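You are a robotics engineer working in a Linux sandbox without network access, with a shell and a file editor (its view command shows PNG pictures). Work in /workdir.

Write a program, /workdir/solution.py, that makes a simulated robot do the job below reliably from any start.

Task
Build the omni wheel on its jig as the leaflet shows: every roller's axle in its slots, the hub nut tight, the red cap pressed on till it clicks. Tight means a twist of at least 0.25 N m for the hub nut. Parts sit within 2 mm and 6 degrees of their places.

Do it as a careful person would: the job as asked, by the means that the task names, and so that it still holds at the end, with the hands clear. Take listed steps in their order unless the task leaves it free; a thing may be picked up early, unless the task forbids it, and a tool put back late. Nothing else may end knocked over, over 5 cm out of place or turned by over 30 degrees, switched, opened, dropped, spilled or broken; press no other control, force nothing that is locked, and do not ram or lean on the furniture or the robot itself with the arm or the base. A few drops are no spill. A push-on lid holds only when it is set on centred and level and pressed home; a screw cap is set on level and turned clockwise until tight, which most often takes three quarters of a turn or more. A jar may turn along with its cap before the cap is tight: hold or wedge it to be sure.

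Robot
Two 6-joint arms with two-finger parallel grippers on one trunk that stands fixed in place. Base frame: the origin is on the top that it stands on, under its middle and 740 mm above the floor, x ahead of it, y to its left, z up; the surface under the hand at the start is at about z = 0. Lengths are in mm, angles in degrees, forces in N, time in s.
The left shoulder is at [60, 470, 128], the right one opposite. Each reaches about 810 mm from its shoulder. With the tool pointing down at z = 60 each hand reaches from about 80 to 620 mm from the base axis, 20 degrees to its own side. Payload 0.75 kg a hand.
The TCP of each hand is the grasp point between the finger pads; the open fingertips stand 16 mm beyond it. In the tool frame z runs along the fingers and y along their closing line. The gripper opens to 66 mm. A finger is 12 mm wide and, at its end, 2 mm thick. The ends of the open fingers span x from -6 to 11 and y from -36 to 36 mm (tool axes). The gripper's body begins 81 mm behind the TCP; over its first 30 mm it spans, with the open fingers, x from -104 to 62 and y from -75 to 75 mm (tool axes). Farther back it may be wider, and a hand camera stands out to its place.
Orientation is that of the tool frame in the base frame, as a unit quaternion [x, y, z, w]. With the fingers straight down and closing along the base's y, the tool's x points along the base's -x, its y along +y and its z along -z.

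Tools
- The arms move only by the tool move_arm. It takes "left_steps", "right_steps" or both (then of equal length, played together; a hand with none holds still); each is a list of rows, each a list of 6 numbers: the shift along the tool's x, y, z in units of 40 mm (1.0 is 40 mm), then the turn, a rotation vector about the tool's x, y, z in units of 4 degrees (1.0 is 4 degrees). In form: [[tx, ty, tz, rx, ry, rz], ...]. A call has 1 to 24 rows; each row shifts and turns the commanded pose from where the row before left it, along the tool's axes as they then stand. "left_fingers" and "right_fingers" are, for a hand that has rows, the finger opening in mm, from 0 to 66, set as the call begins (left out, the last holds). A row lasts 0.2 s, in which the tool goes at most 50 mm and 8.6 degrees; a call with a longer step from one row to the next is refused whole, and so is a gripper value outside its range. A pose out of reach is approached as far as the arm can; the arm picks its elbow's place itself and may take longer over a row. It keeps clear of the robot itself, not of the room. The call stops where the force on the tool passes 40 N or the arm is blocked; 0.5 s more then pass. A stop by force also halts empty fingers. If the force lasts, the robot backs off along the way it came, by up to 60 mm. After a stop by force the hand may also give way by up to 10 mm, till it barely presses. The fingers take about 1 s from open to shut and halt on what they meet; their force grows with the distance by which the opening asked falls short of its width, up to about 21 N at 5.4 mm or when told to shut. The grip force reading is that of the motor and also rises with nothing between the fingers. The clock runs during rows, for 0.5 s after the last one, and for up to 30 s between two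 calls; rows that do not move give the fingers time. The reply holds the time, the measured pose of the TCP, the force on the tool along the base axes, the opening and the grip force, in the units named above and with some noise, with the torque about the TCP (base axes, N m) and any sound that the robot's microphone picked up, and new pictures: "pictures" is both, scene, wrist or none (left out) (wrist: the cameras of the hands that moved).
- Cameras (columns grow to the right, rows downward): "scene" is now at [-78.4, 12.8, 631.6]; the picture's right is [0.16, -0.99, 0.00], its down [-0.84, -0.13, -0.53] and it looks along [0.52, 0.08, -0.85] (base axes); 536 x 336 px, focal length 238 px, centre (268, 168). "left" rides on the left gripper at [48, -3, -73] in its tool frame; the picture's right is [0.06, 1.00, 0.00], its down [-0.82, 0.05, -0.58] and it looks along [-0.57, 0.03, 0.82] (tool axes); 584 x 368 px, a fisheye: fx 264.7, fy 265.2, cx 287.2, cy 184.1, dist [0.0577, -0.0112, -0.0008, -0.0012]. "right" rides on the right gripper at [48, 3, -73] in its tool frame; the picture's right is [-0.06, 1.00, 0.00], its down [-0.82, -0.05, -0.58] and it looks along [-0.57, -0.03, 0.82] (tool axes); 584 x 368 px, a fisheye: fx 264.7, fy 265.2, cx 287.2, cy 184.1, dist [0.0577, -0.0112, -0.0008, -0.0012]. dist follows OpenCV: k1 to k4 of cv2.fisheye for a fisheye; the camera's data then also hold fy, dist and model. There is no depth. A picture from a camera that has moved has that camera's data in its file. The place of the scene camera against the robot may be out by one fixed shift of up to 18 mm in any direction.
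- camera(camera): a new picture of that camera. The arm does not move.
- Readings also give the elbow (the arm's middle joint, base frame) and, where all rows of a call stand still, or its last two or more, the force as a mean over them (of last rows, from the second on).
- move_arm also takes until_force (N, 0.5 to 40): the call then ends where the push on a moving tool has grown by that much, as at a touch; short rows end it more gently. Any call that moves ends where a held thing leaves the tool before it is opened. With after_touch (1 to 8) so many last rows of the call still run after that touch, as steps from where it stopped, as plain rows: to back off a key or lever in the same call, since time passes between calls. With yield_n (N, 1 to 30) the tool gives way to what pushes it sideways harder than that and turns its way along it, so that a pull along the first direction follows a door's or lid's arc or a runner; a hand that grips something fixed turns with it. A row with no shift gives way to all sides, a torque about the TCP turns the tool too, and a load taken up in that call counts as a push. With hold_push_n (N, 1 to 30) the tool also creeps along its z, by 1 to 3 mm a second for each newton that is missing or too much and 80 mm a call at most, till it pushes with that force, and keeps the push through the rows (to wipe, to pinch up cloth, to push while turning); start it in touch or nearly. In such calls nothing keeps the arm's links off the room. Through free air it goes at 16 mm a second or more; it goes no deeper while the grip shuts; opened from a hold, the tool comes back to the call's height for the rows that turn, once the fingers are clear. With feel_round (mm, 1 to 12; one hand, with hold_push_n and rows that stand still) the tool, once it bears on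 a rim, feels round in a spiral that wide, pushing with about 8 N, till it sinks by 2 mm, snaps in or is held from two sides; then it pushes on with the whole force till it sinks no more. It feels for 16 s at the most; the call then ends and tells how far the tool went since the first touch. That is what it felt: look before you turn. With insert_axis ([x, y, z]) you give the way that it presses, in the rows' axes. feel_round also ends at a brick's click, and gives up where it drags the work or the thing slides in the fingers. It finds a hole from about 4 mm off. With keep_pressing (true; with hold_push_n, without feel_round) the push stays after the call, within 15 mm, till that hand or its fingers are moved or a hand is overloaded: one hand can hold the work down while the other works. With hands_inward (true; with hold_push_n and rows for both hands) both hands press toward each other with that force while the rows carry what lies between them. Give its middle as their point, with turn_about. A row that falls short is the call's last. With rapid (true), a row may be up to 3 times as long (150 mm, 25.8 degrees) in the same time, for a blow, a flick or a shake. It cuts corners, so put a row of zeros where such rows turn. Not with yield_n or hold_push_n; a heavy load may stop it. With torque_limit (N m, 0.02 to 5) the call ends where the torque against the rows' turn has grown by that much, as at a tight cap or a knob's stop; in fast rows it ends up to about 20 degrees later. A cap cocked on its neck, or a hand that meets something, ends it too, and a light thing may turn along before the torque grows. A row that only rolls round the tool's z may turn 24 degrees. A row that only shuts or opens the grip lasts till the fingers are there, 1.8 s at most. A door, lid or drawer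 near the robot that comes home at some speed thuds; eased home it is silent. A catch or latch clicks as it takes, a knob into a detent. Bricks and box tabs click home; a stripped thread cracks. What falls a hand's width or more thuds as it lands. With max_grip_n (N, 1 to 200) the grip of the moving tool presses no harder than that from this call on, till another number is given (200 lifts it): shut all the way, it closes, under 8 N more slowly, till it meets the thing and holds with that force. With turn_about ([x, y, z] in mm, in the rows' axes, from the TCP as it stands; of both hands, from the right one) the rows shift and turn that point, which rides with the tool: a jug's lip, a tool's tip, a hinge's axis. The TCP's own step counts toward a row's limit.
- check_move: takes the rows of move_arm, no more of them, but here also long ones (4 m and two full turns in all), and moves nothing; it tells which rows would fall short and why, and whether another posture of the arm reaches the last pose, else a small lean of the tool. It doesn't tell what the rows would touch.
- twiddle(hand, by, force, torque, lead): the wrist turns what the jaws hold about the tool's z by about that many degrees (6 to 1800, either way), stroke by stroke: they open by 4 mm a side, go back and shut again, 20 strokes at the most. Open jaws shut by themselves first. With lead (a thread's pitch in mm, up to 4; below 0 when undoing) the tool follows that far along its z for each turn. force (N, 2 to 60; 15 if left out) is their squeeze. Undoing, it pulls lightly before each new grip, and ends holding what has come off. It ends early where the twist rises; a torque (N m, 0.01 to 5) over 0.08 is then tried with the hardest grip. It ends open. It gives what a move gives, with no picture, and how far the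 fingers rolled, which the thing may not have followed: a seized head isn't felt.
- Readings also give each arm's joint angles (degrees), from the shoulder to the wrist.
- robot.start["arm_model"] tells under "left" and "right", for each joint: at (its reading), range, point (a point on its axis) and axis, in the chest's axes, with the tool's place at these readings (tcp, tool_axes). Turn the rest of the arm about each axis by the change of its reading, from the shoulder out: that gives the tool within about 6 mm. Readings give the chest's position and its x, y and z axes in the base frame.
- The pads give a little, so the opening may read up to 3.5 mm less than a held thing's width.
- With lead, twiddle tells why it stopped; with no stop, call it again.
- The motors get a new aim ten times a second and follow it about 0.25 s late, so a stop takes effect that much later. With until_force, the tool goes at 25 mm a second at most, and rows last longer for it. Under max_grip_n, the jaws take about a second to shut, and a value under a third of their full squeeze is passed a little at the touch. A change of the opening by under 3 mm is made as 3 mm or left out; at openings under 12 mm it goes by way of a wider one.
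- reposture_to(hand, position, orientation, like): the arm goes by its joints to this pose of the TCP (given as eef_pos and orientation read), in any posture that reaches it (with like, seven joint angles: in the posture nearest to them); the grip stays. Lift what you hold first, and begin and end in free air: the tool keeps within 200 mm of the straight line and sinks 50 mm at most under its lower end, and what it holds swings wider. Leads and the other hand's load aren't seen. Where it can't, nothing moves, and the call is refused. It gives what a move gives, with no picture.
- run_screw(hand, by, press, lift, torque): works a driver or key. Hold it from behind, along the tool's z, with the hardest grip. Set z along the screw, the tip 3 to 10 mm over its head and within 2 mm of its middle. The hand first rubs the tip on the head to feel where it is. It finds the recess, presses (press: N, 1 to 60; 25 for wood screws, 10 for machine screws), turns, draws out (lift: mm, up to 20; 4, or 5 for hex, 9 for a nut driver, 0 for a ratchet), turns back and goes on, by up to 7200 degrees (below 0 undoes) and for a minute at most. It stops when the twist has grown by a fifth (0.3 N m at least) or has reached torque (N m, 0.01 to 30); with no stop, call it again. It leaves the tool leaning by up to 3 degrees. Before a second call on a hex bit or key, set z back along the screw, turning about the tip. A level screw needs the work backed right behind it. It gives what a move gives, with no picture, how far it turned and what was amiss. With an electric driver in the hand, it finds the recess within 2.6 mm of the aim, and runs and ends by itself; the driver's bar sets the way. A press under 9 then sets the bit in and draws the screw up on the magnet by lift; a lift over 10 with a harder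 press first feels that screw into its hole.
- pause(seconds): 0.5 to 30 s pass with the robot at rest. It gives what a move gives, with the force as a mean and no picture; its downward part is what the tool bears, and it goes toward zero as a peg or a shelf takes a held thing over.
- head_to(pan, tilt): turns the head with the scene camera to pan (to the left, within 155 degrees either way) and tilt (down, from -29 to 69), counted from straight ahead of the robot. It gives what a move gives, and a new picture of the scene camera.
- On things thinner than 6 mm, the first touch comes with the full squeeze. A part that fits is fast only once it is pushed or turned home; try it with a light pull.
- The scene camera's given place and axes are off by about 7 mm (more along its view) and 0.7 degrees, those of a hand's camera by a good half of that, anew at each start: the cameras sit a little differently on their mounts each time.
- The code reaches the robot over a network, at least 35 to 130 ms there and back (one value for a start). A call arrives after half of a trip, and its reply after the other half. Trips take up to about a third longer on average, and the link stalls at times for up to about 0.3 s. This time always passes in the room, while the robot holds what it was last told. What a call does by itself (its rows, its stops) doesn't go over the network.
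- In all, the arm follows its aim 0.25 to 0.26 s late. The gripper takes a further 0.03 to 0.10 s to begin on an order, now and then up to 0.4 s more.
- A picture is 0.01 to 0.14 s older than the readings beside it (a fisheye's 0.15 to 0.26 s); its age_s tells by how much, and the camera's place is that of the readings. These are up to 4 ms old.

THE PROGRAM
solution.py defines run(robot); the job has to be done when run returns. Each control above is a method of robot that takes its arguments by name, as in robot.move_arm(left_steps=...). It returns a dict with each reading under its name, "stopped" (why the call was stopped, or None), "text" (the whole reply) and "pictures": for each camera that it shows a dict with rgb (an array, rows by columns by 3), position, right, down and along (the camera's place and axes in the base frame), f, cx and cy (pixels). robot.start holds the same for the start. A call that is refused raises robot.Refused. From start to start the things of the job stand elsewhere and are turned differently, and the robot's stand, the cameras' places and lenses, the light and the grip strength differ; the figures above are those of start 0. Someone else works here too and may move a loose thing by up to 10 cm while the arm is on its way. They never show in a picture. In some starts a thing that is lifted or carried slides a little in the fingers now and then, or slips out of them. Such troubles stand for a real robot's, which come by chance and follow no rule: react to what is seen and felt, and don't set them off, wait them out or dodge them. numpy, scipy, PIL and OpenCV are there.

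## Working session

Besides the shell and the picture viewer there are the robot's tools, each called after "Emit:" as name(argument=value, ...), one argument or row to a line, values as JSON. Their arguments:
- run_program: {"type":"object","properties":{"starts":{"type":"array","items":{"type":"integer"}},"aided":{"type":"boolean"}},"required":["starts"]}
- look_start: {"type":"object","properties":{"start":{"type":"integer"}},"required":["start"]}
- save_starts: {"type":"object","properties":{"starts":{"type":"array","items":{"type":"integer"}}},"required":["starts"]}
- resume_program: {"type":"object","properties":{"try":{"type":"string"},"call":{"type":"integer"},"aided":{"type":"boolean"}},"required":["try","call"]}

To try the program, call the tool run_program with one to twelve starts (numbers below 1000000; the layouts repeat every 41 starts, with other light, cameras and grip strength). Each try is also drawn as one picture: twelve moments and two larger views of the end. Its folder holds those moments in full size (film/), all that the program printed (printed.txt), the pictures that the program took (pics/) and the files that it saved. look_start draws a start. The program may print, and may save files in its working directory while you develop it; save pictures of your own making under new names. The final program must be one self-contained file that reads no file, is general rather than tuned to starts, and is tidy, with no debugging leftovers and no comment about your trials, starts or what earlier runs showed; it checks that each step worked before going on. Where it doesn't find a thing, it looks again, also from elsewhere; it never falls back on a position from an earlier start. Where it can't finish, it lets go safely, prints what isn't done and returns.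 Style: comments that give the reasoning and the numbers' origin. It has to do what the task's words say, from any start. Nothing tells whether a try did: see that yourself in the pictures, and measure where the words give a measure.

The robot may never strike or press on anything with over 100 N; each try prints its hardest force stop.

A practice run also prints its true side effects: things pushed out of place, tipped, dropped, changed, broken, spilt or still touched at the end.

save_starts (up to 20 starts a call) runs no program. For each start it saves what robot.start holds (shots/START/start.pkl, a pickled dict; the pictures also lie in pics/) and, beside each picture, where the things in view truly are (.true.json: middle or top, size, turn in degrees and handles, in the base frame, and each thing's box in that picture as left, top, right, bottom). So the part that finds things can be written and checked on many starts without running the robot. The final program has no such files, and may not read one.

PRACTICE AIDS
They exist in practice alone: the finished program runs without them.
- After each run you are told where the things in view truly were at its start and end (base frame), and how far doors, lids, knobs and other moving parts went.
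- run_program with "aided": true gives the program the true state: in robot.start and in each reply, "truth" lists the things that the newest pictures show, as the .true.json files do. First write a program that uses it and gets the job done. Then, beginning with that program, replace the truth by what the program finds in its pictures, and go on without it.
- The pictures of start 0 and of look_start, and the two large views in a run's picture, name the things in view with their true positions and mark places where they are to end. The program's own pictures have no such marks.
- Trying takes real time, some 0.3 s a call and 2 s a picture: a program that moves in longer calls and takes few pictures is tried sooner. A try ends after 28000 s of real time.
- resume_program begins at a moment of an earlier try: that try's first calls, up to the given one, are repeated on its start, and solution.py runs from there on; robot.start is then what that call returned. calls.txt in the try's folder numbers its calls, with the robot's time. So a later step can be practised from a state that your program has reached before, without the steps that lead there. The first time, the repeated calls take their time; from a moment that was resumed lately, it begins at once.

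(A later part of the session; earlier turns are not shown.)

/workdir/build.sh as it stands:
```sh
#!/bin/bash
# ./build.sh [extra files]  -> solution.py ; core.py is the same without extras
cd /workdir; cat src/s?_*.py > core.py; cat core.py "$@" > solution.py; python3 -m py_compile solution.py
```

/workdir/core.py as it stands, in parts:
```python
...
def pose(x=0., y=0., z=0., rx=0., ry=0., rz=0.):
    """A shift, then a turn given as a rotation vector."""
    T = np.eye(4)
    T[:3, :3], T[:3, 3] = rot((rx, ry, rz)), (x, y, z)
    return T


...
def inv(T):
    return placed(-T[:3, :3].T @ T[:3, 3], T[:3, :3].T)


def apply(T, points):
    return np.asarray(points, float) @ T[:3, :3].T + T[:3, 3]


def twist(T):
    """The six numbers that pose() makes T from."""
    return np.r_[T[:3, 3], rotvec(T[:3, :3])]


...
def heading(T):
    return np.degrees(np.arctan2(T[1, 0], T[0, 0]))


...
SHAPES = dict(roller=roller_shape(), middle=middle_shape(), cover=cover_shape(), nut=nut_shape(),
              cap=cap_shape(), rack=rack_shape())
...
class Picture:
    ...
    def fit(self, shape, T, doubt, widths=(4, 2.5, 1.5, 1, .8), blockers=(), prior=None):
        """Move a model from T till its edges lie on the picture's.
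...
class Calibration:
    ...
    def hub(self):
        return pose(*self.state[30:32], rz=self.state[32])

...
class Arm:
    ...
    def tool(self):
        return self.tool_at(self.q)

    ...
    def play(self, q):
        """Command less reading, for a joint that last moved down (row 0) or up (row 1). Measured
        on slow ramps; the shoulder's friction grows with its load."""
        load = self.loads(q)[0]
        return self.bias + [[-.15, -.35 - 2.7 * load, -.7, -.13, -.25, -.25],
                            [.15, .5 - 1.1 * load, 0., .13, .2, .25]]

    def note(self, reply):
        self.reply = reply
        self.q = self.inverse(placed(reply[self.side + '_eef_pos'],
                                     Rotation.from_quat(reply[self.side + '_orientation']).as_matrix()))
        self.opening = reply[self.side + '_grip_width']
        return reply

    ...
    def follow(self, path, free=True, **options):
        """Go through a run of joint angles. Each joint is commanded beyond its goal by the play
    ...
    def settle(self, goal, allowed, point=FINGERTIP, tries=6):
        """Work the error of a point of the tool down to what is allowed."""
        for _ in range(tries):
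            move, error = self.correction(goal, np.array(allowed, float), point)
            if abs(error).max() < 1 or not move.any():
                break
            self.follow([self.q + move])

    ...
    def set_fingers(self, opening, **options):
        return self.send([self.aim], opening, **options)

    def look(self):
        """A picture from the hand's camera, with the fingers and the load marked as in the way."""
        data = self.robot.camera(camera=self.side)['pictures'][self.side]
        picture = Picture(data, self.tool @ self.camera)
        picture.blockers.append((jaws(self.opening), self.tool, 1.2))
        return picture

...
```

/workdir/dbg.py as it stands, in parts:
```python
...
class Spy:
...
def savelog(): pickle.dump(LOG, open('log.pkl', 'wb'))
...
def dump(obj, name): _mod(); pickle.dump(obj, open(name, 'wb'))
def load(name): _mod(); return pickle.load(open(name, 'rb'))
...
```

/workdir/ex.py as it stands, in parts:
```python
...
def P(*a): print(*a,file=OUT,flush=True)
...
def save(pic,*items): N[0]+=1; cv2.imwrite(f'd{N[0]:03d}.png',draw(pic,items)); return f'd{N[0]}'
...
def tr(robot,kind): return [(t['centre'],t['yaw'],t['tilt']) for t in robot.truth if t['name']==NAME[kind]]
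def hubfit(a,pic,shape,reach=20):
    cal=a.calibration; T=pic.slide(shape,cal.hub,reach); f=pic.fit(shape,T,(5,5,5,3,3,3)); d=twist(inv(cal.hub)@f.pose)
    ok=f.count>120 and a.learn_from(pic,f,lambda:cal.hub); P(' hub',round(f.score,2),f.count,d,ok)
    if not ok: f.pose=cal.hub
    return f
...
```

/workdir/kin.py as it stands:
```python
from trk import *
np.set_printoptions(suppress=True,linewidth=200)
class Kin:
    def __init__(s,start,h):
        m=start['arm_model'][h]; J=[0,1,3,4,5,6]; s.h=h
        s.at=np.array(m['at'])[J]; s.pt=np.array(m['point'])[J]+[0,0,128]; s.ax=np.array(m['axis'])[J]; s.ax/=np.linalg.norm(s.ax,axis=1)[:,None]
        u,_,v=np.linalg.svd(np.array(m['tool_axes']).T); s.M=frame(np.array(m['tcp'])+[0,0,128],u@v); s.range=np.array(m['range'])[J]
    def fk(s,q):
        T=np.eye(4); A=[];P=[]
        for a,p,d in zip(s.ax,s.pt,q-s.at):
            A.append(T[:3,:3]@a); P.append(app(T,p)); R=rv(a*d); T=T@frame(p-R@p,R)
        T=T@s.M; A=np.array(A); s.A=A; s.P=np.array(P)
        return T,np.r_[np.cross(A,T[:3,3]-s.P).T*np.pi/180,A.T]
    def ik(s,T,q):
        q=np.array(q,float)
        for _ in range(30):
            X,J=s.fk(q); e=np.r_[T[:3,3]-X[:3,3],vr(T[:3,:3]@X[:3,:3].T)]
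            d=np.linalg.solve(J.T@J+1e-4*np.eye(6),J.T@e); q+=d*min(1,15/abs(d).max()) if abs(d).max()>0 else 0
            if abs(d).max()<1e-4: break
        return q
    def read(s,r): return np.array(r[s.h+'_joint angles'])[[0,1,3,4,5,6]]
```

```bash
cd /workdir && cat dbg.py ex.py e5.py e6.py e7.py mm.py
```

```text
# ---- development only ----
import pickle, time, builtins
np.set_printoptions(suppress=True, linewidth=200, precision=2)
LOG = []
class Spy:
    def __init__(s, robot): s.r = robot; s.start = robot.start; s.Refused = robot.Refused; s.n = 0; s.truth = robot.start.get('truth', []); s.t = 0; LOG.append(('start', {}, {k: v for k, v in robot.start.items() if k != 'pictures'}))
    def __getattr__(s, name):
        f = getattr(s.r, name)
        def g(**k):
            s.n += 1; r = f(**k); s.t = r.get('t', s.t)
            if r.get('truth'): s.truth = r['truth']
            LOG.append((name, k, {a: b for a, b in r.items() if a != 'pictures'}))
            if r.get('stopped'): print(f'  [{s.n}] STOP', r['stopped'][:150])
            return r
        return g
def savelog(): pickle.dump(LOG, open('log.pkl', 'wb'))
def down(x, y, z, yaw=0, pitch=0, roll=0): return pose(x, y, z, rz=yaw) @ pose(ry=180) @ pose(ry=pitch) @ pose(rx=roll)
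def draw(pic, items, k=2, g=.75):
    im = cv2.resize((255 * (pic.rgb[..., ::-1] / 255.) ** g).astype(np.uint8), None, fx=k, fy=k, interpolation=cv2.INTER_CUBIC)
    for j, (shape, T, *bl) in enumerate(items):
        e = pic.visible_edges(shape, T, *bl)
        if len(e):
            for u, v in pic.pixels(apply(T, e[:, :3])): cv2.circle(im, (int(((u + .5) * k - .5) * 16), int(((v + .5) * k - .5) * 16)), 10, [(0, 255, 255), (255, 0, 255), (255, 255, 0)][j % 3], -1, cv2.LINE_AA, 4)
    return np.ascontiguousarray(im[::-1, ::-1] if pic.dist is not None else im)
def jmove(a, goal, **k):
    q0, q1 = a.q, a.joints_for(goal); n = int(np.ceil(max(abs(q1 - q0).max() / 3.5, 2)))
    return a.follow([q0 + (q1 - q0) * s for s in np.r_[np.arange(1, n) / n, 1 - .3 / n, 1]], **k)
import sys, types
def _mod():
    m = types.ModuleType(__name__); m.__dict__.update(globals()); sys.modules[__name__] = m
def dump(obj, name): _mod(); pickle.dump(obj, open(name, 'wb'))
def load(name): _mod(); return pickle.load(open(name, 'rb'))
Spy.__reduce__ = lambda s: (int, ())
OUT=open('out.txt','w')
def P(*a): print(*a,file=OUT,flush=True)
def T_of(t,z=None): return pose(*t['centre'][:2],t['centre'][2] if z is None else z,rz=t['yaw'])
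N=[0]
def save(pic,*items): N[0]+=1; cv2.imwrite(f'd{N[0]:03d}.png',draw(pic,items)); return f'd{N[0]}'
NAME=dict(middle='middle plate',cover='cover plate',nut='hub nut',cap='thread cap',hub='hub plate')
def tr(robot,kind): return [(t['centre'],t['yaw'],t['tilt']) for t in robot.truth if t['name']==NAME[kind]]
def hubfit(a,pic,shape,reach=20):
    cal=a.calibration; T=pic.slide(shape,cal.hub,reach); f=pic.fit(shape,T,(5,5,5,3,3,3)); d=twist(inv(cal.hub)@f.pose)
    ok=f.count>120 and a.learn_from(pic,f,lambda:cal.hub); P(' hub',round(f.score,2),f.count,d,ok)
    if not ok: f.pose=cal.hub
    return f
def calib(a,shape):
    H=a.calibration.hub[:3,3]; w=a.inverse(a.calibration.hub@pose(z=150,ry=180))[0]; far=max(0,np.hypot(*(H-a.shoulder)[:2])-480)*.2
    for k,(yaw,pitch,roll,z) in enumerate([(0,0,0,190),(80,8,10,170),(-80,12,-8,165),(0,25,0,160)]):
        g=down(H[0],H[1],z,w+yaw,pitch,roll)@pose(x=15); g=placed(g[:3,3],rot(polar(-far,w+90))@g[:3,:3]); jmove(a,g); pic=a.look()
        if k==0:
            S=jaws(a.opening); pic.blockers.clear(); T=pic.slide(S,a.tool,16); f=pic.fit(S,T,(3,3,3,1,1,1)); a.learn_from(pic,f,lambda:a.tool); pic.blockers.append((S,a.tool,1.2))
        f=hubfit(a,pic,shape,reach=60 if k<2 else 30)
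    P('cal',a.calibration.of(a.side),a.calibration.state[30:])
def pick(robot,a,kind,X,zg,pitch,xo,opening):
    S=SHAPES[kind]; w=a.inverse(X@pose(z=150,ry=180))[0]
    gr=lambda X:pose(*X[:3,3])@pose(z=zg,rz=w)@pose(ry=180+pitch)@pose(-xo,0,-14.9)
    jmove(a,raised(gr(X),160),fingers=opening); a.glide(raised(gr(X),60),20); pic=a.look(); fs=[]
    for t in range(0,72,12) if kind in('middle','cover') else (0,):
        T=X@pose(rz=t); fs.append(pic.fit(S,pic.slide(S,T,50),(5,5,3,1,1,10)))
    f=max(fs,key=lambda f:f.score); P(kind,round(f.score,2),twist(inv(X)@f.pose),save(pic,(S,f.pose)))
    if kind in('middle','cover'): P(a.learn_from(pic,f,lambda:pose(*f.pose[:2,3],rz=heading(f.pose)),(2,3,4)),twist(f.pose))
    X=f.pose; a.glide(raised(gr(X),22),8); pic=a.look(); f=pic.fit(S,X,(2,2,2,1,1,2)); P(' again',round(f.score,2),twist(inv(X)@f.pose),save(pic,(S,f.pose))); X=f.pose
    if kind in('nut','cap'): X[2,3]=0
    g=gr(X); a.glide(a.swung(g,10),4); a.settle(a.swung(g,apply(a.tool,FINGERTIP)[2]-apply(g,FINGERTIP)[2]),(.7,.7,3,.7,.7,2)); n=robot.n; a.sink(apply(g,FINGERTIP)[2]); P(' sink calls',robot.n-n)
    P(' grasp err',twist(inv(g)@a.tool)); a.set_fingers(0); held=inv(a.tool)@X; held[1,3]=0
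    a.glide(raised(g,150+14.9-zg*0),12); return reheld(a,a.look(),S,held,True)
def reheld(a,pic,S,held,sv=False,bl=()):
    keep=pic.blockers; pic.blockers=[(jaws(a.opening),a.tool,.5)]
    f=pic.fit(S,a.tool@held,(2,2,2,3,3,2),blockers=bl); P(' held',a.opening,round(f.score,2),twist(inv(a.tool@held)@f.pose),np.sqrt(np.diag(f.spread)),save(pic,(S,f.pose,bl)) if sv else ''); pic.blockers=keep
    return inv(a.tool)@f.pose
def over(robot,a,kind,held,wheel,hs):
    S=SHAPES[kind]; cal=a.calibration; five=kind in('middle','cover'); w=a.inverse(cal.hub@pose(z=150,ry=180))[0]
    turn=min(FIVE if five else range(0,360,5),key=lambda t:abs(a.inverse(cal.hub@pose(z=100,rz=t)@inv(held))[5])); hubT=cal.hub
    goal=lambda z:hubT@pose(z=z,rz=turn)@inv(held)
    P(' slack',a.slack(goal(140)),a.joints_for(goal(140))); jmove(a,goal(145))
    for h in hs:
        a.glide(goal(h),4); a.settle(goal(h),(.6,.6,2,.5,.5,1),held[:3,3])
        pic=a.look(); held=reheld(a,pic,S,held); pic.blockers.append((S,a.tool@held,1.5)); f=hubfit(a,pic,wheel,8); hubT=f.pose; pic.blockers.pop(); P(save(pic,(S,a.tool@held),(wheel,hubT,[(S,a.tool@held,1)])))
    st=lambda:(twist(inv(hubT@pose(rz=turn))@a.tool@held),a.reply[a.side+'_force'],a.reply[a.side+'_wrist_torque'],robot.n)
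    a.settle(goal(h),(.5,.5,2,.4,.4,1),held[:3,3]); P(' hover',*st())
    return goal,st,held
def park(a): a.glide(raised(a.tool,60),12); jmove(a,down(280,a.shoulder[1]*1.02,260,0))
OUT=open('out.txt','w')
def P(*a): print(*a,file=OUT,flush=True)
def T_of(t,z=None): return pose(*t['centre'][:2],t['centre'][2] if z is None else z,rz=t['yaw'])
def run(robot):
    robot=Spy(robot); cal=Calibration(); A={s:Arm(robot,s,cal) for s in SIDES}
    truth=robot.truth; hub=[t for t in truth if t['name']=='hub plate'][0]; cal.state[30:]=hub['centre'][0]+2+5,hub['centre'][1]-4,182
    for s,m in(('left',1),('right',-1)): jmove(A[s],down(280,m*480,260,0)); A[s].resync()
    a=A['left']; N=[0]
    def save(pic,*items): N[0]+=1; cv2.imwrite(f'd{N[0]:03d}.png',draw(pic,items)); return N[0]
    def hubfit(pic,shape=HUB,reach=20):
        T=pic.slide(shape,cal.hub,reach); f=pic.fit(shape,T,(5,5,5,3,3,3)); d=twist(inv(cal.hub)@f.pose)
        ok=a.learn_from(pic,f,lambda:cal.hub); P(' hub',round(f.score,2),f.count,d,ok,twist(inv(cal.hub)@f.pose)); return f
    H=cal.hub[:3,3]
    for k,(yaw,pitch,roll,z) in enumerate([(-57,0,0,190),(30,8,10,170),(-140,12,-8,165),(-57,25,0,160)]):
        g=down(H[0],H[1],z,yaw,pitch,roll)@pose(x=15); jmove(a,g); pic=a.look()
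        if k==0:
            S=jaws(a.opening); pic.blockers.clear(); T=pic.slide(S,a.tool,16); f=pic.fit(S,T,(3,3,3,1,1,1)); P('fingers',f.score,twist(inv(a.tool)@f.pose),np.sqrt(np.diag(f.spread)))
            a.learn_from(pic,f,lambda:a.tool); pic.blockers.append((S,a.tool,1.2))
        f=hubfit(pic,reach=60 if k<2 else 30)
    P('cal',cal.of('left'),cal.state[30:]); save(pic,(HUB,f.pose))
    rollers=[T_of(t) for t in truth if t['name']=='rubber roller' and t['centre'][1]>-30 and t['centre'][0]<420]
    R=SHAPES['roller']; wheel=Shape().add(HUB,pose())
    def best(cands): return max(cands,key=lambda T:min(a.slack(T),40)-abs(a.joints_for(T)[5])*.1)
    def near(T): 
        t=min([t for t in robot.truth if t['name']=='rubber roller'],key=lambda t:np.linalg.norm(T[:3,3]-t['centre'])); return t['centre'],t['yaw'],t['tilt']
    G=pose(ry=180)@pose(*(-FINGERTIP+(0,0,6.5)))
    for k in range(5):
        X=rollers[k]; g=best([X@pose(rz=f)@G for f in(0,180)])
        jmove(a,raised(g,140),fingers=44); a.glide(raised(g,45),20); pic=a.look()
        f=pic.fit(R,pic.slide(R,X,40),(5,5,2,.1,1,10)); P('roller',k,round(f.score,2),twist(inv(X)@f.pose)); save(pic,(R,f.pose)); X=f.pose
        g=best([X@pose(rz=f)@G for f in(0,180)]); a.glide(raised(g,12),8); a.settle(raised(g,12),(.8,.8,3,1,1,1)); a.glide(g,3); a.settle(g,(1,1,1.5,1,1,1),tries=2)
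        P(' grasp err',twist(inv(g)@a.tool)); a.set_fingers(0); held=inv(a.tool)@X; held[1,3]=0
        a.glide(raised(g,125),15); pic=a.look(); pic.blockers=[(jaws(a.opening),a.tool,.3)]
        f=pic.fit(R,a.tool@held,(2,1,2,.1,3,2)); P(' held',a.opening,round(f.score,2),twist(inv(a.tool@held)@f.pose),np.sqrt(np.diag(f.spread))); held=inv(a.tool)@f.pose; save(pic,(R,f.pose))
        def goal(hubT):
            S=hubT@pose(rz=36+72*k)@pose(SLOT_RADIUS,0,HUB_TOP-AXLE_DEPTH,rz=90)
            return [S@pose(rx=8)@pose(rz=f)@inv(held) for f in(0,180)]
        i=int(np.argmax([min(a.slack(T),40)-abs(a.joints_for(T)[5])*.1 for T in goal(cal.hub)])); g=goal(cal.hub)[i]; P(' slack',a.slack(g),a.joints_for(g))
        jmove(a,raised(g,100)); a.glide(raised(g,25),10)
        for h in(25,10):
            if h==10: a.glide(raised(g,10),3); a.settle(raised(g,10),(.6,.6,2,1,1,.7),held[:3,3])
            pic=a.look(); pic.blockers.append((R,a.tool@held,1.5)); f=hubfit(pic,wheel,8); pic.blockers=[(jaws(a.opening),a.tool,.3)]
            fr=pic.fit(R,a.tool@held,(2,1,2,.1,3,2)); P(' held',round(fr.score,2),twist(inv(a.tool@held)@fr.pose)); held=inv(a.tool)@fr.pose; g=goal(f.pose)[i]
        save(pic,(R,fr.pose),(wheel,f.pose,[(R,fr.pose,1)])); hubT=f.pose
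        S=hubT@pose(rz=36+72*k)@pose(SLOT_RADIUS,0,0,rz=90); st=lambda:(twist(inv(S)@a.tool@held)[:3],a.reply['left_force'])
        a.settle(raised(g,9),(.6,.6,2,1,1,.7),held[:3,3]); P(' hover',*st(),robot.n)
        a.glide(raised(g,-2),1.5,free=False); P(' down',*st())
        a.glide(raised(g,-5),1.5,free=False); P(' down',*st())
        pic=a.look(); pic.blockers=[(jaws(a.opening),a.tool,.3)]; fr=pic.fit(R,a.tool@held,(2,1,2,.1,5,2),blockers=[(wheel,hubT,.5)]); P(' held',round(fr.score,2),twist(inv(a.tool@held)@fr.pose),near(fr.pose)); save(pic,(R,fr.pose),(wheel,hubT,[(R,fr.pose,1)]))
        a.follow([a.q]); a.set_fingers(32); a.glide(raised(a.tool,40),6); pic=a.look()
        S0=S@pose(z=43); f=hubfit(pic,wheel,8); fr=pic.fit(R,S0,(2,2,2,.1,5,5),blockers=[(wheel,f.pose,.5)]); P(' placed',round(fr.score,2),twist(inv(f.pose@pose(rz=36+72*k)@pose(SLOT_RADIUS,0,0,rz=90))@fr.pose),near(fr.pose),robot.n); save(pic,(R,fr.pose),(wheel,f.pose,[(R,fr.pose,1)]))
        wheel.add(R,inv(hubT)@S0,False); a.glide(raised(a.tool,60),15)
    savelog()
def run(robot):
  try:
    robot=Spy(robot); cal=Calibration(); A={s:Arm(robot,s,cal) for s in SIDES}
    truth={t['name']:t for t in robot.truth}; hub=truth['hub plate']; cal.state[30:]=hub['centre'][0]+2,hub['centre'][1],180
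    for s,m in(('left',1),('right',-1)): jmove(A[s],down(280,m*480,260,0)); A[s].resync()
    wheel=Shape().add(HUB,pose()).add(JIG,pose(),False)
    for s in SIDES[::-1]: calib(A[s],wheel); park(A[s])
    for side,kind,zg,pitch,seat,crit,zs in(('left','middle',29,0,47,93,(88,80)),('right','cover',11.5,-24,74.3,83.3,(80,74))):
        a=A[side]; held=pick(robot,a,kind,T_of(truth[NAME[kind]],0),zg,pitch,3,66 if kind=='cover' else 58)
        goal,st,held=over(robot,a,kind,held,wheel,(122,99)); p=held[:3,3]; z0=apply(goal(0),p)[2]
        a.glide(a.swung(goal(crit-2),5,p),3); a.settle(a.swung(goal(crit-2),apply(a.tool,p)[2]-z0-crit+2,p),(.4,.4,2,.5,.5,1),p); P(' hover2',*st())
        for z in zs: a.sink(z+z0,p,tries=2); P(' down',z,*st())
        pic=a.look(); reheld(a,pic,SHAPES[kind],held,True); P(tr(robot,kind))
        a.set_fingers(66); a.glide(raised(a.tool,60),6); pic=a.look(); S=SHAPES[kind]
        f=pic.fit(S,cal.hub@pose(z=seat),(2,2,3,1,1,2),blockers=[(wheel,cal.hub,.3)]); P(' placed',f.score,twist(inv(cal.hub)@f.pose),tr(robot,kind),save(pic,(S,f.pose),(wheel,cal.hub,[(S,f.pose,.3)]))); wheel.add(S,pose(z=seat)); park(a)
    a=A['left']; held=pick(robot,a,'nut',T_of(truth['hub nut'],0),3,0,1,56)
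    goal,st,held=over(robot,a,'nut',held,wheel,(135,119)); p=held[:3,3]; z0=apply(goal(0),p)[2]
    a.sink(110+z0,p); P(' down',*st())
    for z in (105,100,96,92): a.glide(goal(z),1.5,free=False); P(' down',z,*st())
    pic=a.look(); reheld(a,pic,SHAPES['nut'],held,True); P(tr(robot,'nut'))
    dump((A,wheel,held,truth),'state.pkl'); P('calls',robot.n)
  finally: savelog()
def run(robot):
  try:
    P(robot.start.keys())
    robot=Spy(robot); A,wheel,held,truth=load('/workdir/runs/013_start1/state.pkl'); cal=A['left'].calibration
    for x in A.values(): x.robot=robot
    a=A['left']
    def st(tag,pic=False):
        r=a.note(robot.pause(seconds=.5)) if 0 else a.reply
        if pic: a.look()
        P(tag,twist(inv(cal.hub)@a.tool@held)[:5],a.q[5].round(1),r['left_force'],r['left_wrist_torque'],a.opening,tr(robot,'nut') if pic else '',tr(robot,'hub') if pic else '',[l for l in r['text'].split('\n') if not l.startswith(('left_','right','t:','chest','head','left joints'))])
    a.aim=a.q+a.play(a.q)[1]+(0,.2,0,0,0,0); a.send([a.aim]); st('eased')
    for k in range(3):
        a.send([a.aim+(0,0,0,0,0,7.5*i) for i in range(1,8)],torque_limit=.3); st('turn',True)
    for k in range(5):
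        a.note(robot.twiddle(hand='left',by=720,force=20,torque=.35,lead=1.5)); st('twiddle',True)
        if 'rose' in a.reply['text'] or a.reply['stopped']: break
    dump((A,wheel,held,truth),'state.pkl'); P('calls',robot.n)
  finally: savelog()
import sys,cv2,glob,numpy as np
from plot import grid
# mm.py RUN cols scale x0,y0,x1,y1 ids...   (box in units of the 584x368 picture, turned upright)
d,cols,k,box=sys.argv[1:5]; out=[]
for i in sys.argv[5:]:
    f=sorted(glob.glob(f'{d}/{i}*.[pj][np]g'))[0]; im=cv2.imread(f)
    if 'pics/' in f and 'scene' not in f: im=im[::-1,::-1]
    s=round(im.shape[1]/584)
    if box!='-': b=[int(x)*s for x in box.split(',')]; im=im[b[1]:b[3],b[0]:b[2]]
    im=cv2.resize(np.ascontiguousarray(im),None,fx=float(k)/s,fy=float(k)/s,interpolation=cv2.INTER_CUBIC if float(k)>s else cv2.INTER_AREA); cv2.putText(im,f.split('/')[-1][:-4],(4,14),0,.5,(0,255,255),1); out.append(im)
grid(out,int(cols))
```

```bash
cd /workdir && cat lay.py plot.py && cat start0/pics/000_scene.true.json 2>/dev/null | head -c 100; cat shots/1/pics/*scene.true.json | head -c 2500; ls shots/1 shots/1/pics runs
```

```text
from kin import *
def truth(s):
    d={}
    for t in (s,s+41):
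        for f in glob.glob(f'shots/{t}/pics/*.true.json'):
            for x in json.load(open(f))['things']:
                if not any(k[0]==x['name'] and np.hypot(*(np.array(k[1])-x['centre'])[:2])<12 for k in d): d[(x['name'],tuple(x['centre']))]=x
    return list(d.values())
if __name__=='__main__':
    ims=[]
    for s in range(41):
        T=truth(s); pic=loadpic(f'shots/{s}/pics/000_scene.png')
        hub=[t['centre'] for t in T if t['name']=='hub plate']; racks=[t for t in T if t['name']=='roller rack']
        out=[]
        for t in T:
            if t['name'] in('rubber roller','hub nut','thread cap'):
                c=np.array(t['centre'][:2]); msg=''
                if hub and np.hypot(*(c-hub[0][:2]-[2,0]))<100: msg+=f" hub{(c-hub[0][:2]-[2,0]).astype(int)}"
                for r in racks:
                    l=rv([0,0,r['yaw']])[:2,:2].T@(c-r['centre'][:2])
                    if abs(l[0])<52 and abs(l[1])<140: msg+=f" rack{l.round().astype(int)}"
                if np.hypot(*c)<100: msg+=f' pole{c.astype(int)}'
                for o in T:
                    if o is not t and o['name']!='roller rack' and o['name']!='hub plate':
                        dd=np.hypot(*(c-o['centre'][:2]))-o['size'][1]/2-t['size'][1]/2
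                        if dd<18: msg+=f" {o['name'][:6]}{dd:.0f}"
                if msg: out.append(f"{t['name'].split()[1]} y{t['yaw']:.0f} z{t['centre'][2]:.0f}{msg}")
        print(s,len(racks),'; '.join(out))
        ims.append(rect(pic,pic.T,(330,0),0,330,0.42))
    sheet([np.ascontiguousarray(i) for i in ims[:36]],'v/a.png',6)
import numpy as np, cv2
def panel(series,w=260,h=220,xl=None,yl=None,title='',line=False):
    im=np.full((h,w,3),255,np.uint8); X=np.concatenate([np.asarray(s[0],float) for s in series]); Y=np.concatenate([np.asarray(s[1],float) for s in series])
    xl=xl or (X.min(),X.max()+1e-9); yl=yl or (Y.min(),Y.max()+1e-9)
    f=lambda x,y:(int(30+(x-xl[0])/(xl[1]-xl[0])*(w-36)),int(h-16-(y-yl[0])/(yl[1]-yl[0])*(h-22)))
    def ticks(l):
        s=10**np.floor(np.log10((l[1]-l[0])/3)); s*=5 if (l[1]-l[0])/s>16 else 2 if (l[1]-l[0])/s>7 else 1
        return np.arange(np.ceil(l[0]/s)*s,l[1],s)
    for t in ticks(xl): cv2.line(im,f(t,yl[0]),f(t,yl[1]),(215,)*3); cv2.putText(im,f'{round(t,3):g}',(f(t,0)[0]-8,h-3),0,.33,0)
    for t in ticks(yl): cv2.line(im,f(xl[0],t),f(xl[1],t),(215,)*3); cv2.putText(im,f'{round(t,3):g}',(0,f(0,t)[1]+3),0,.33,0)
    for k,s in enumerate(series):
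        col=cv2.applyColorMap((np.clip(s[2],0,1)*255).astype(np.uint8)[None],cv2.COLORMAP_JET)[0] if len(s)>2 else [[(200,0,0),(0,0,220),(0,150,0),(0,140,200),(150,0,150),(90,90,90)][k%6]]*len(s[0])
        P=[f(x,y) for x,y in zip(s[0],s[1])]
        for i,(p,c) in enumerate(zip(P,col)):
            c=[int(v) for v in c]; cv2.circle(im,p,2 if not line else 1,c,-1)
            if line and i: cv2.line(im,P[i-1],p,c,1,cv2.LINE_AA)
    cv2.putText(im,title,(34,14),0,.4,0); return im
def grid(ims,cols,dst='v/a.png'):
    ims=list(ims); h=max(i.shape[0] for i in ims); w=max(i.shape[1] for i in ims)
    ims=[np.pad(i,((0,h-i.shape[0]),(0,w-i.shape[1]),(0,0))) for i in ims]
    while len(ims)%cols: ims.append(ims[0]*0)
    cv2.imwrite(dst,np.vstack([np.hstack(ims[i:i+cols]) for i in range(0,len(ims),cols)]))
{"time_s": 0.0, "things": [{"name": "rubber roller", "centre": [134.0, 135.0, 12.0], "size": [50.0, 24.0, 24.0], "yaw": -8.0, "tilt": 0, "foot_top_z": [0.0, 24.0], "box": [233, 188, 243, 204]}, {"name": "rubber roller", "centre": [353.0, 98.0, 12.0], "size": [50.0, 24.0, 24.0], "yaw": -161.0, "tilt": 0, "foot_top_z": [0.0, 24.0], "box": [257, 131, 264, 144]}, {"name": "rubber roller", "centre": [22.0, 279.0, 12.0], "size": [50.0, 24.0, 24.0], "yaw": 9.0, "tilt": 0, "foot_top_z": [0.0, 24.0], "box": [174, 219, 184, 238]}, {"name": "rubber roller", "centre": [363.0, 184.0, 12.0], "size": [50.0, 24.0, 24.0], "yaw": -171.0, "tilt": 0, "foot_top_z": [0.0, 24.0], "box": [233, 126, 240, 139]}, {"name": "rubber roller", "centre": [476.0, 435.0, 12.0], "size": [50.0, 24.0, 24.0], "yaw": 104.0, "tilt": 0, "foot_top_z": [0.0, 24.0], "box": [169, 99, 183, 106]}, {"name": "rubber roller", "centre": [227.0, -8.0, 12.0], "size": [50.0, 24.0, 24.0], "yaw": 171.0, "tilt": 0, "foot_top_z": [0.0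, 24.0], "box": [284, 166, 293, 181]}, {"name": "rubber roller", "centre": [101.0, 51.0, 12.0], "size": [50.0, 24.0, 24.0], "yaw": 52.0, "tilt": 0, "foot_top_z": [0.0, 24.0], "box": [258, 203, 272, 218]}, {"name": "rubber roller", "centre": [93.0, -128.0, 12.0], "size": [50.0, 24.0, 24.0], "yaw": -44.0, "tilt": 0, "foot_top_z": [0.0, 24.0], "box": [321, 214, 336, 228]}, {"name": "rubber roller", "centre": [407.0, -222.0, 12.0], "size": [50.0, 24.0, 24.0], "yaw": -178.0, "tilt": 0, "foot_top_z": [0.0, 24.0], "box": [351, 128, 359, 140]}, {"name": "rubber roller", "centre": [334.0, -179.0, 12.0], "size": [50.0, 24.0, 24.0], "yaw": 86.0, "tilt": 0, "foot_top_z": [0.0, 24.0], "box": [335, 146, 351, 154]}, {"name": "middle plate", "centre": [331.0, 410.0, 18.0], "size": [123.0, 123.0, 36.0], "yaw": -22.0, "tilt": 0, "foot_top_z": [0.0, 36.0], "box": [150, 117, 188, 151]}, {"name": "cover plate", "centre": [211.0, -319.0, 9.0], "size": [123.0, 119.0, 19.0], "yaw": 100.0, "tilt": 0, "foot_top_z": [0.0, 19.0], "box": [371, 172, 412, 210]}, {"name": "hub nut", "centre": [379.0, 36.0, 6.0], "size": [38.0, 38.0, 12.0], "yaw": 88.0, "tilt": 0, "foot_top_z": [0.0, 12.0], "box": [274, 129, 285, 140]}, {"name": "thread cap", "centre": [236.0, 192.0, 7.0], "size": [18.0, 18.0, 14.0], "yaw": 26.0, "tilt": 0, "foot_top_z": [0.0, 14.0]}, {"name": "roller rack", "centre": [290.0, -70.0, 10.0], "size": [64.0, 244.0, 20.0], "yaw": -90.0, "tilt": 0, "foot_top_z": [0.0, 20.0], "box": [297, 126, 320, 196]}, {runs:
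002_start1
005_start0
006_start0
007_start0
008_start0
008_start1
009_start1
010_start0
011_start1
012_start1
013_start1
014_start1

shots/1:
pics
start.pkl

shots/1/pics:
000_left.json
000_left.png
000_left.true.json
000_right.json
000_right.png
000_right.true.json
000_scene.json
000_scene.png
000_scene.true.json
```

View /workdir/start0/pics/000_scene.png

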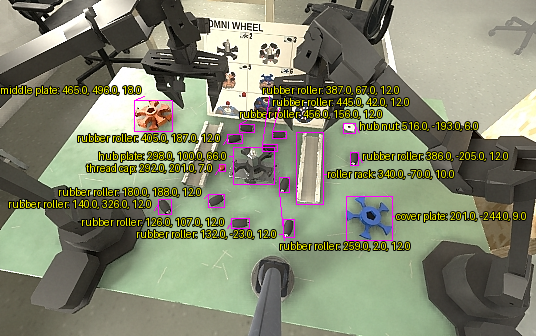

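```bash
cd /workdir && cat > e8.py <<'EOF'
def run(robot):
  try:
    robot=Spy(robot); A,wheel,held,truth=load('/workdir/runs/013_start1/state.pkl'); cal=A['left'].calibration
    for x in A.values(): x.robot=robot
    a=A['left']; S=SHAPES['nut']
    def st(tag,pic=False):
        r=a.reply
        P(tag,robot.n,round(robot.t,1),twist(inv(cal.hub)@a.tool@pose(z=14.9,ry=180))[:3],a.q[5].round(1),(a.aim-a.q)[5].round(2),r['left_force'],r['left_wrist_torque'],a.opening,r.get('sound'),r['stopped'])
    st('begin')
    a.follow([a.q+(0,-.05,0,0,0,0)]); st('eased')
    a.set_fingers(48); st('open'); z=apply(a.tool,(0,0,14.9))[2]; nz=101
    for k in range(10):
        q=a.q.copy(); q[5]=-160; rows=np.linspace(a.q,q,int(abs(q[5]-a.q[5])/7.5)+2)[1:]
        a.follow(list(rows)); st('back')
        pic=a.look(); N0=cal.hub@pose(z=nz); pic.blockers.append((S,N0,1.5)); f=hubfit(a,pic,wheel,8); pic.blockers.pop()
        fn=pic.fit(S,f.pose@pose(z=nz),(1,1,3,1,1,.1),blockers=[(wheel,f.pose,.3)]); P(' nut',round(fn.score,2),fn.count,twist(inv(f.pose)@fn.pose),tr(robot,'nut'),tr(robot,'hub'),save(pic,(S,fn.pose),(wheel,f.pose,[(S,fn.pose,.3)])))
        nz=fn.pose[2,3]; g=pose(*fn.pose[:2,3],nz+3.5,rz=heading(a.tool@pose(ry=180)))@pose(ry=180)@pose(z=-14.9)
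        a.settle(g,(.5,.5,1.2,.5,.5,30),(0,0,14.9)); st('centred'); a.set_fingers(0); st('shut')
        for j in range(2):
            n=7; rows=[[0,0,0,0,0,22/4]]*n
            a.note(robot.move_arm(left_steps=rows,torque_limit=.3)); a.aim[5]+=22*n; st(' turn')
            if a.reply['stopped']: break
        if a.reply['stopped']:
            P(a.reply['text']); a.note(robot.pause(seconds=.5)); st('pause'); a.look(); P(tr(robot,'nut'),tr(robot,'hub')); a.aim=a.q+a.play(a.q).mean(0); break
        a.set_fingers(48)
    dump((A,wheel,held,truth),'state.pkl'); P('calls',robot.n)
  finally: savelog()
EOF
./build.sh dbg.py ex.py e8.py
```

```text
(no output)
```

Emit:
resume_program(
  try="013_start1",
  call=136,
  aided=true,
)

```text
start 1: the program ran to its end; ended at 404 s after 80 calls; force stops 0; side effects: ow nut is still touched; picture: runs/015_start1/film.png
truly, at the start (base frame, mm): rubber roller middle [134.0, 135.0, 12.0], turned -8.0 degrees; rubber roller middle [353.0, 98.0, 12.0], turned -161.0 degrees; rubber roller middle [22.0, 279.0, 12.0], turned 9.0 degrees; rubber roller middle [363.0, 184.0, 12.0], turned -171.0 degrees; rubber roller middle [476.0, 435.0, 12.0], turned 104.0 degrees; rubber roller middle [227.0, -8.0, 12.0], turned 171.0 degrees; rubber roller middle [101.0, 51.0, 12.0], turned 52.0 degrees; rubber roller middle [93.0, -128.0, 12.0], turned -44.0 degrees; rubber roller middle [407.0, -222.0, 12.0], turned -178.0 degrees; rubber roller middle [334.0, -179.0, 12.0], turned 86.0 degrees; middle plate middle [331.0, 410.0, 18.0], turned -22.0 degrees; cover plate middle [211.0, -319.0, 9.0], turned 100.0 degrees; hub nut middle [379.0, 36.0, 6.0], turned 88.0 degrees; thread cap middle [236.0, 192.0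, 7.0], turned 26.0 degrees; roller rack middle [290.0, -70.0, 10.0], turned -90.0 degrees; hub plate middle [248.0, 100.0, 66.0], turned -90.0 degrees
truly, at the end (base frame, mm): rubber roller middle [134.0, 135.0, 12.0], turned -8.0 degrees; rubber roller middle [353.0, 98.0, 12.0], turned -161.0 degrees; rubber roller middle [22.0, 279.0, 12.0], turned 9.0 degrees; rubber roller middle [363.0, 184.0, 12.0], turned -171.0 degrees; rubber roller middle [476.0, 435.0, 12.0], turned 104.0 degrees; rubber roller middle [227.0, -8.0, 12.0], turned 171.0 degrees; rubber roller middle [101.0, 51.0, 12.0], turned 52.0 degrees; rubber roller middle [93.0, -128.0, 12.0], turned -44.0 degrees; rubber roller middle [407.0, -222.0, 12.0], turned -178.0 degrees; rubber roller middle [334.0, -179.0, 12.0], turned 86.0 degrees; middle plate middle [250.0, 100.0, 65.0], turned -87.0 degrees; cover plate middle [248.0, 98.0, 83.0], turned 129.0 degrees; hub nut middle [250.0, 100.0, 98.0], turned 80.0 degrees; hub plate middle [248.0, 100.0, 66.0], turned -87.0 degrees; roller rack middle [290.0, 270.0, 10.0], turned -90.0 degrees; roller rack middle [290.0, -70.0, 10.0], turned -90.0 degrees
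  [78] STOP stopped in row 4 (left hand): the torque grew by the amount asked; the commanded pose is now the measured one
```

```bash
cd /workdir && cut -c1-330 runs/015_start1/out.txt
```

```text
begin 0 0 [ -2.26   5.85 106.16] 4.5 -0.1 [-1.4, 0.0, 14.7] [0.15, -0.09, 0.04] 36.0 None None
eased 1 252.3 [ -2.18   5.97 106.06] 4.5 -0.09 [-0.8, 2.2, -4.2] [-0.07, -0.07, 0.02] 36.0 None None
open 2 254.1 [ -2.38   5.97 106.16] 4.5 -0.11 [-0.4, 1.0, 0.0] [-0.11, -0.03, 0.03] 47.8 None None
back 3 259.5 [ -3.9    6.08 106.86] -159.9 -0.24 [-0.1, -0.1, 1.8] [0.09, 0.11, 0.0] 47.8 None None
 hub 0.81 719 [ 0.27  0.1   0.91 -0.14  0.26 -0.  ] True
 nut 0.82 135 [ -0.3   -0.92 100.09  -0.94  -0.01  -0.  ] [([250.0, 100.0, 107.0], 73.0, 0)] [([248.0, 100.0, 66.0], -90.0, 0)] d1
centred 7 263.2 [ -0.25  -0.83 103.39] -159.9 -0.25 [0.8, -3.2, 1.0] [0.14, 0.07, 0.03] 47.8 None None
shut 8 264.6 [ -0.36  -0.69 103.4 ] -159.8 -0.3 [-0.5, -1.8, 0.2] [0.18, 0.05, 0.01] 36.8 None None
 turn 9 266.6 [ -0.9   -0.47 103.69] -6.9 0.76 [-1.0, -0.2, 0.0] [-0.13, -0.1, 0.05] 36.5 None None
 turn 10 268.5 [ -0.77  -0.27 103.6 ] 147.5 0.34 [1.2, -4.0, -0.4] [0.09, 0.02, 0.02] 36.5 None None
back 13 279.4 [ -1.    -0.51 104.19] -160.0 -0.11 [-0.2, 0.4, 0.1] [0.1, 0.05, -0.01] 47.6 None None
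 hub 0.82 733 [-0.03 -0.13  0.77 -0.1   0.31 -1.51] False
 nut 0.82 131 [  0.1   -0.45 100.05  -0.74   0.2   -0.  ] [([250.0, 100.0, 106.0], 127.0, 0)] [([248.0, 100.0, 66.0], -91.0, 0)] d2
centred 15 280.8 [ -0.29  -0.21 104.09] -160.2 -0.05 [0.8, -2.6, 1.1] [0.09, 0.1, 0.01] 47.6 None None
shut 16 281.7 [ -0.32   0.   104.08] -160.2 -0.0 [-0.1, -2.4, 1.9] [0.2, 0.07, 0.01] 36.8 None None
 turn 17 283.7 [ -0.11  -0.5  103.79] -6.7 0.51 [-1.1, 2.6, -1.3] [-0.09, -0.11, 0.05] 36.8 None None
 turn 18 285.6 [ -0.71  -0.31 103.59] 147.3 0.53 [-0.2, 0.4, 0.6] [0.02, -0.04, 0.02] 36.8 None None
back 21 296.5 [ -0.85   0.34 104.97] -160.3 0.17 [-0.8, 1.9, -1.5] [-0.01, 0.05, 0.01] 47.8 None None
 hub 0.8 748 [ 0.05 -0.24  0.78 -0.19  0.21 -2.46] False
 nut 0.84 132 [ 0.25 -0.38 98.84 -0.76  0.03 -0.  ] [([250.0, 100.0, 105.0], 180.0, 0)] [([248.0, 100.0, 66.0], -92.0, 0)] d3
centred 26 301.3 [  0.25   0.29 101.89] -160.4 0.0 [-1.6, 1.6, -0.8] [0.01, 0.0, 0.01] 47.8 None None
shut 27 302.3 [  0.03   0.46 101.98] -160.5 0.07 [1.1, -0.3, -0.8] [0.15, 0.09, 0.0] 36.2 None None
 turn 28 304.2 [ -0.42   0.18 101.57] -7.3 0.83 [-1.2, 2.3, -0.6] [-0.1, -0.09, 0.07] 36.2 None None
 turn 29 306.2 [ -0.32   0.05 101.57] 146.5 1.07 [0.5, 1.1, -0.8] [-0.02, -0.01, 0.08] 36.0 None None
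back 32 317.0 [ -0.83   0.46 102.57] -160.4 0.29 [-0.4, 0.1, 0.4] [-0.03, 0.01, 0.02] 48.1 None None
 hub 0.81 747 [ 0.24 -0.38  0.78 -0.12  0.18 -2.62] False
 nut 0.77 132 [ 0.29 -0.66 97.55 -0.77  0.33 -0.  ] [([250.0, 100.0, 103.0], -129.0, 0)] [([248.0, 100.0, 66.0], -93.0, 0)] d4
centred 34 318.4 [ -0.16  -0.48 102.68] -160.6 -0.01 [0.2, 0.8, -1.9] [-0.17, -0.02, -0.01] 48.1 None None
shut 35 319.9 [ -0.01  -0.47 102.79] -160.5 -0.12 [-0.2, -3.5, -0.5] [0.13, 0.01, 0.05] 35.7 None None
 turn 36 321.8 [ -0.72  -0.16 102.57] -7.6 0.99 [2.8, -2.2, -0.2] [0.02, -0.02, 0.07] 35.7 None None
 turn 37 323.8 [ -0.71  -0.06 102.57] 146.3 1.05 [0.6, -2.2, -0.2] [0.11, 0.05, 0.07] 35.7 None None
back 40 334.6 [ -0.6   -0.5  103.47] -159.9 -0.16 [-1.2, 1.6, -0.6] [0.1, 0.04, -0.01] 47.6 None None
 hub 0.81 751 [-0.09 -0.44  0.79 -0.19  0.27 -2.28] False
 nut 0.84 132 [ 0.03 -0.57 96.36 -0.68  0.2  -0.  ] [([250.0, 100.0, 102.0], -74.0, 0)] [([248.0, 100.0, 66.0], -92.0, 0)] d5
centred 45 339.5 [ -0.58  -0.19 100.79] -160.1 -0.42 [0.9, -2.8, -0.4] [0.14, 0.02, 0.01] 47.6 None None
shut 46 340.9 [ -0.36  -0.1  100.8 ] -160.3 -0.26 [-0.4, -1.6, -0.1] [0.12, -0.01, -0.02] 36.5 None None
 turn 47 342.9 [ -1.09   0.14 100.79] -7.3 0.75 [-0.6, 0.3, -0.4] [-0.13, -0.01, 0.03] 36.0 None None
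 turn 48 344.9 [ -1.6    0.68 100.9 ] 146.8 0.67 [-0.3, -1.8, 0.3] [-0.06, 0.04, 0.02] 36.0 None None
back 51 355.7 [ -1.33   0.63 101.49] -160.3 0.19 [1.8, -4.6, 1.7] [0.11, 0.06, -0.01] 47.8 None None
 hub 0.81 752 [ 0.11 -0.22  0.74 -0.18  0.17 -2.19] False
 nut 0.84 131 [ 0.22 -0.46 94.94 -0.89  0.3  -0.  ] [([250.0, 100.0, 101.0], -17.0, 0)] [([248.0, 100.0, 66.0], -92.0, 0)] d6
centred 58 362.9 [-0.21 -0.44 98.95] -160.6 0.04 [-0.9, 2.9, -1.9] [-0.14, -0.02, 0.03] 47.8 None None
shut 59 364.0 [-0.31 -0.34 99.05] -160.6 0.03 [-0.7, 0.5, 0.3] [0.03, 0.03, -0.02] 36.8 None None
 turn 60 366.0 [-0.5  -0.32 98.85] -7.5 0.92 [0.3, 0.4, 0.0] [-0.06, -0.11, 0.03] 36.8 None None
 turn 61 367.9 [-0.35 -0.51 98.86] 146.6 0.83 [-2.2, 2.7, -1.1] [-0.25, -0.08, 0.07] 36.5 None None
back 64 378.6 [ 0.14 -0.53 99.86] -159.9 -0.16 [0.6, -0.7, -0.4] [0.1, 0.08, -0.01] 47.6 None None
 hub 0.82 775 [-0.03 -0.3   0.86 -0.05  0.11 -2.46] False
 nut 0.84 132 [ 0.04 -0.69 93.85 -0.71 -0.03 -0.  ] [([250.0, 100.0, 100.0], 37.0, 0)] [([248.0, 100.0, 66.0], -92.0, 0)] d7
centred 68 382.3 [ 0.03 -0.77 98.45] -159.9 -0.02 [-0.9, 0.7, -0.6] [0.14, 0.05, 0.01] 47.6 None None
shut 69 383.8 [-0.19 -0.45 98.45] -160.0 0.01 [-0.1, 1.8, -0.4] [0.16, 0.1, 0.03] 36.8 None None
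 turn 70 385.8 [-0.38  0.08 98.16] -6.6 0.63 [-2.4, 2.9, -0.1] [-0.25, -0.04, 0.05] 36.8 None None
 turn 71 387.8 [-0.46 -0.13 97.96] 147.2 0.86 [1.3, -0.5, 0.5] [-0.02, -0.04, 0.07] 36.8 None None
back 74 398.7 [-0.69 -0.26 99.25] -159.9 -0.17 [0.1, -1.4, 0.9] [0.04, 0.03, 0.01] 47.8 None None
 hub 0.81 777 [ 0.1  -0.18  0.72 -0.13  0.06 -2.55] False
 nut 0.88 96 [-0.03 -0.16 92.74 -0.33  0.5  -0.  ] [([250.0, 100.0, 98.0], 91.0, 0)] [([248.0, 100.0, 66.0], -92.0, 0)] d8
centred 76 400.1 [-0.46  0.02 97.05] -160.0 -0.07 [-2.1, 4.4, -1.5] [-0.16, -0.06, 0.0] 47.8 None None
shut 77 401.6 [-0.26 -0.18 97.15] -160.1 -0.06 [-0.9, 0.6, -0.4] [0.15, -0.01, 0.0] 36.5 None None
 turn 78 402.8 [-0.44 -0.3  97.25] -124.7 118.62 [-1.2, 1.8, -0.3] [-0.12, -0.13, -0.15] 36.0 None stopped in row 4 (left hand): the torque grew by the amount asked; the commanded pose is now the measured one
t: 402.8
left_eef_pos: [250.8, 98.8, 108.4]
left_orientation: [-0.508, 0.862, 0.003, 0.01]
left_force: [-1.2, 1.8, -0.3]
left_wrist_torque: [-0.12, -0.13, -0.15]
left_grip_width: 36.0
left_grasp_force: 30.7
left_joint angles: [63.3, 14.8, 0.0, 93.7, -1.2, 71.9, 124.7]
left_elbow: [119.9, 350.0, 402.9]
right_eef_pos: [285.9, -476.3, 260.2]
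right_orientation: [0.037, 0.999, 0.014, 0.02]
right_force: [0.1, 0.5, -0.1]
right_wrist_torque: [0.02, 0.02, -0.01]
right_grip_width: 66.1
right_grasp_force: 0.1
right_joint angles: [-3.0, -26.3, 0.0, 109.3, 1.6, 94.8, 1.4]
right_elbow: [-19.0, -465.8, 423.1]
left joints allow a turn about the tool's z of: [300.0, -40.0]
chest position: [-0.0, 0.1, 127.9]
chest axes: [[1.0, 0.0, 0.0], [0.0, 1.0, 0.0], [0.0, 0.0, 1.0]]
head pan, tilt: [7.1, 61.5]
stopped in row 4 (left hand): the torque grew by the amount asked; the commanded pose is now the measured one
pause 79 403.9 [-0.46 -0.32 97.25] -127.4 121.28 [-1.5, 2.2, -0.9] [-0.06, -0.03, -0.14] 35.7 None None
[([250.0, 100.0, 98.0], 80.0, 0)] [([248.0, 100.0, 66.0], -87.0, 0)]
calls 80
```

```bash
cd /workdir && tail -8 runs/015_start1/calls.txt | cut -c1-150; cat > e9.py <<'EOF'
def run(robot):
    robot=Spy(robot)
    tot=0
    for k,d in enumerate([2]*8+[3]*10+[6]*4+[-2]*3):
        r=robot.move_arm(left_steps=[[0,0,0,0,0,d/4],[0]*6,[0]*6],pictures='wrist'); tot+=d
        P(tot,r['left_joint angles'][6],r['left_wrist_torque'],r['left_force'],r['left_grip_width'],r['left_grasp_force'],tr(robot,'nut'),tr(robot,'hub')[0][1:],[l for l in r['text'].split('\n') if 'sound' in l or 'hear' in l])
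    P(r.keys())
EOF
./build.sh dbg.py ex.py e9.py
```

```text
209 394.1 s move_arm
210 398.7 s move_arm
211 398.7 s camera
212 400.1 s move_arm
213 401.6 s move_arm
214 402.8 s move_arm
215 403.9 s pause
216 403.9 s camera
```

Emit:
resume_program(
  try="015_start1",
  call=213,
  aided=true,
)

```text
start 1: the program ran to its end; ended at 431 s after 25 calls; force stops 0; side effects: ow nut is still touched; picture: runs/016_start1/film.png
truly, at the start (base frame, mm): rubber roller middle [134.0, 135.0, 12.0], turned -8.0 degrees; rubber roller middle [353.0, 98.0, 12.0], turned -161.0 degrees; rubber roller middle [22.0, 279.0, 12.0], turned 9.0 degrees; rubber roller middle [363.0, 184.0, 12.0], turned -171.0 degrees; rubber roller middle [476.0, 435.0, 12.0], turned 104.0 degrees; rubber roller middle [227.0, -8.0, 12.0], turned 171.0 degrees; rubber roller middle [101.0, 51.0, 12.0], turned 52.0 degrees; rubber roller middle [93.0, -128.0, 12.0], turned -44.0 degrees; rubber roller middle [407.0, -222.0, 12.0], turned -178.0 degrees; rubber roller middle [334.0, -179.0, 12.0], turned 86.0 degrees; middle plate middle [331.0, 410.0, 18.0], turned -22.0 degrees; cover plate middle [211.0, -319.0, 9.0], turned 100.0 degrees; hub nut middle [379.0, 36.0, 6.0], turned 88.0 degrees; thread cap middle [236.0, 192.0, 7.0], turned 26.0 degrees; roller rack middle [290.0, -70.0, 10.0], turned -90.0 degrees; hub plate middle [248.0, 100.0, 66.0], turned -90.0 degrees
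truly, at the end (base frame, mm): rubber roller middle [134.0, 135.0, 12.0], turned -8.0 degrees; rubber roller middle [353.0, 98.0, 12.0], turned -161.0 degrees; rubber roller middle [22.0, 279.0, 12.0], turned 9.0 degrees; rubber roller middle [363.0, 184.0, 12.0], turned -171.0 degrees; rubber roller middle [476.0, 435.0, 12.0], turned 104.0 degrees; rubber roller middle [227.0, -8.0, 12.0], turned 171.0 degrees; rubber roller middle [101.0, 51.0, 12.0], turned 52.0 degrees; rubber roller middle [93.0, -128.0, 12.0], turned -44.0 degrees; rubber roller middle [407.0, -222.0, 12.0], turned -178.0 degrees; rubber roller middle [334.0, -179.0, 12.0], turned 86.0 degrees; middle plate middle [250.0, 100.0, 65.0], turned -89.0 degrees; cover plate middle [249.0, 99.0, 83.0], turned 127.0 degrees; hub nut middle [251.0, 100.0, 99.0], turned 68.0 degrees; thread cap middle [236.0, 192.0, 7.0], turned 26.0 degrees; hub plate middle [248.0, 100.0, 66.0], turned -89.0 degrees; roller rack middle [290.0, -70.0, 10.0], turned -90.0 degrees
```

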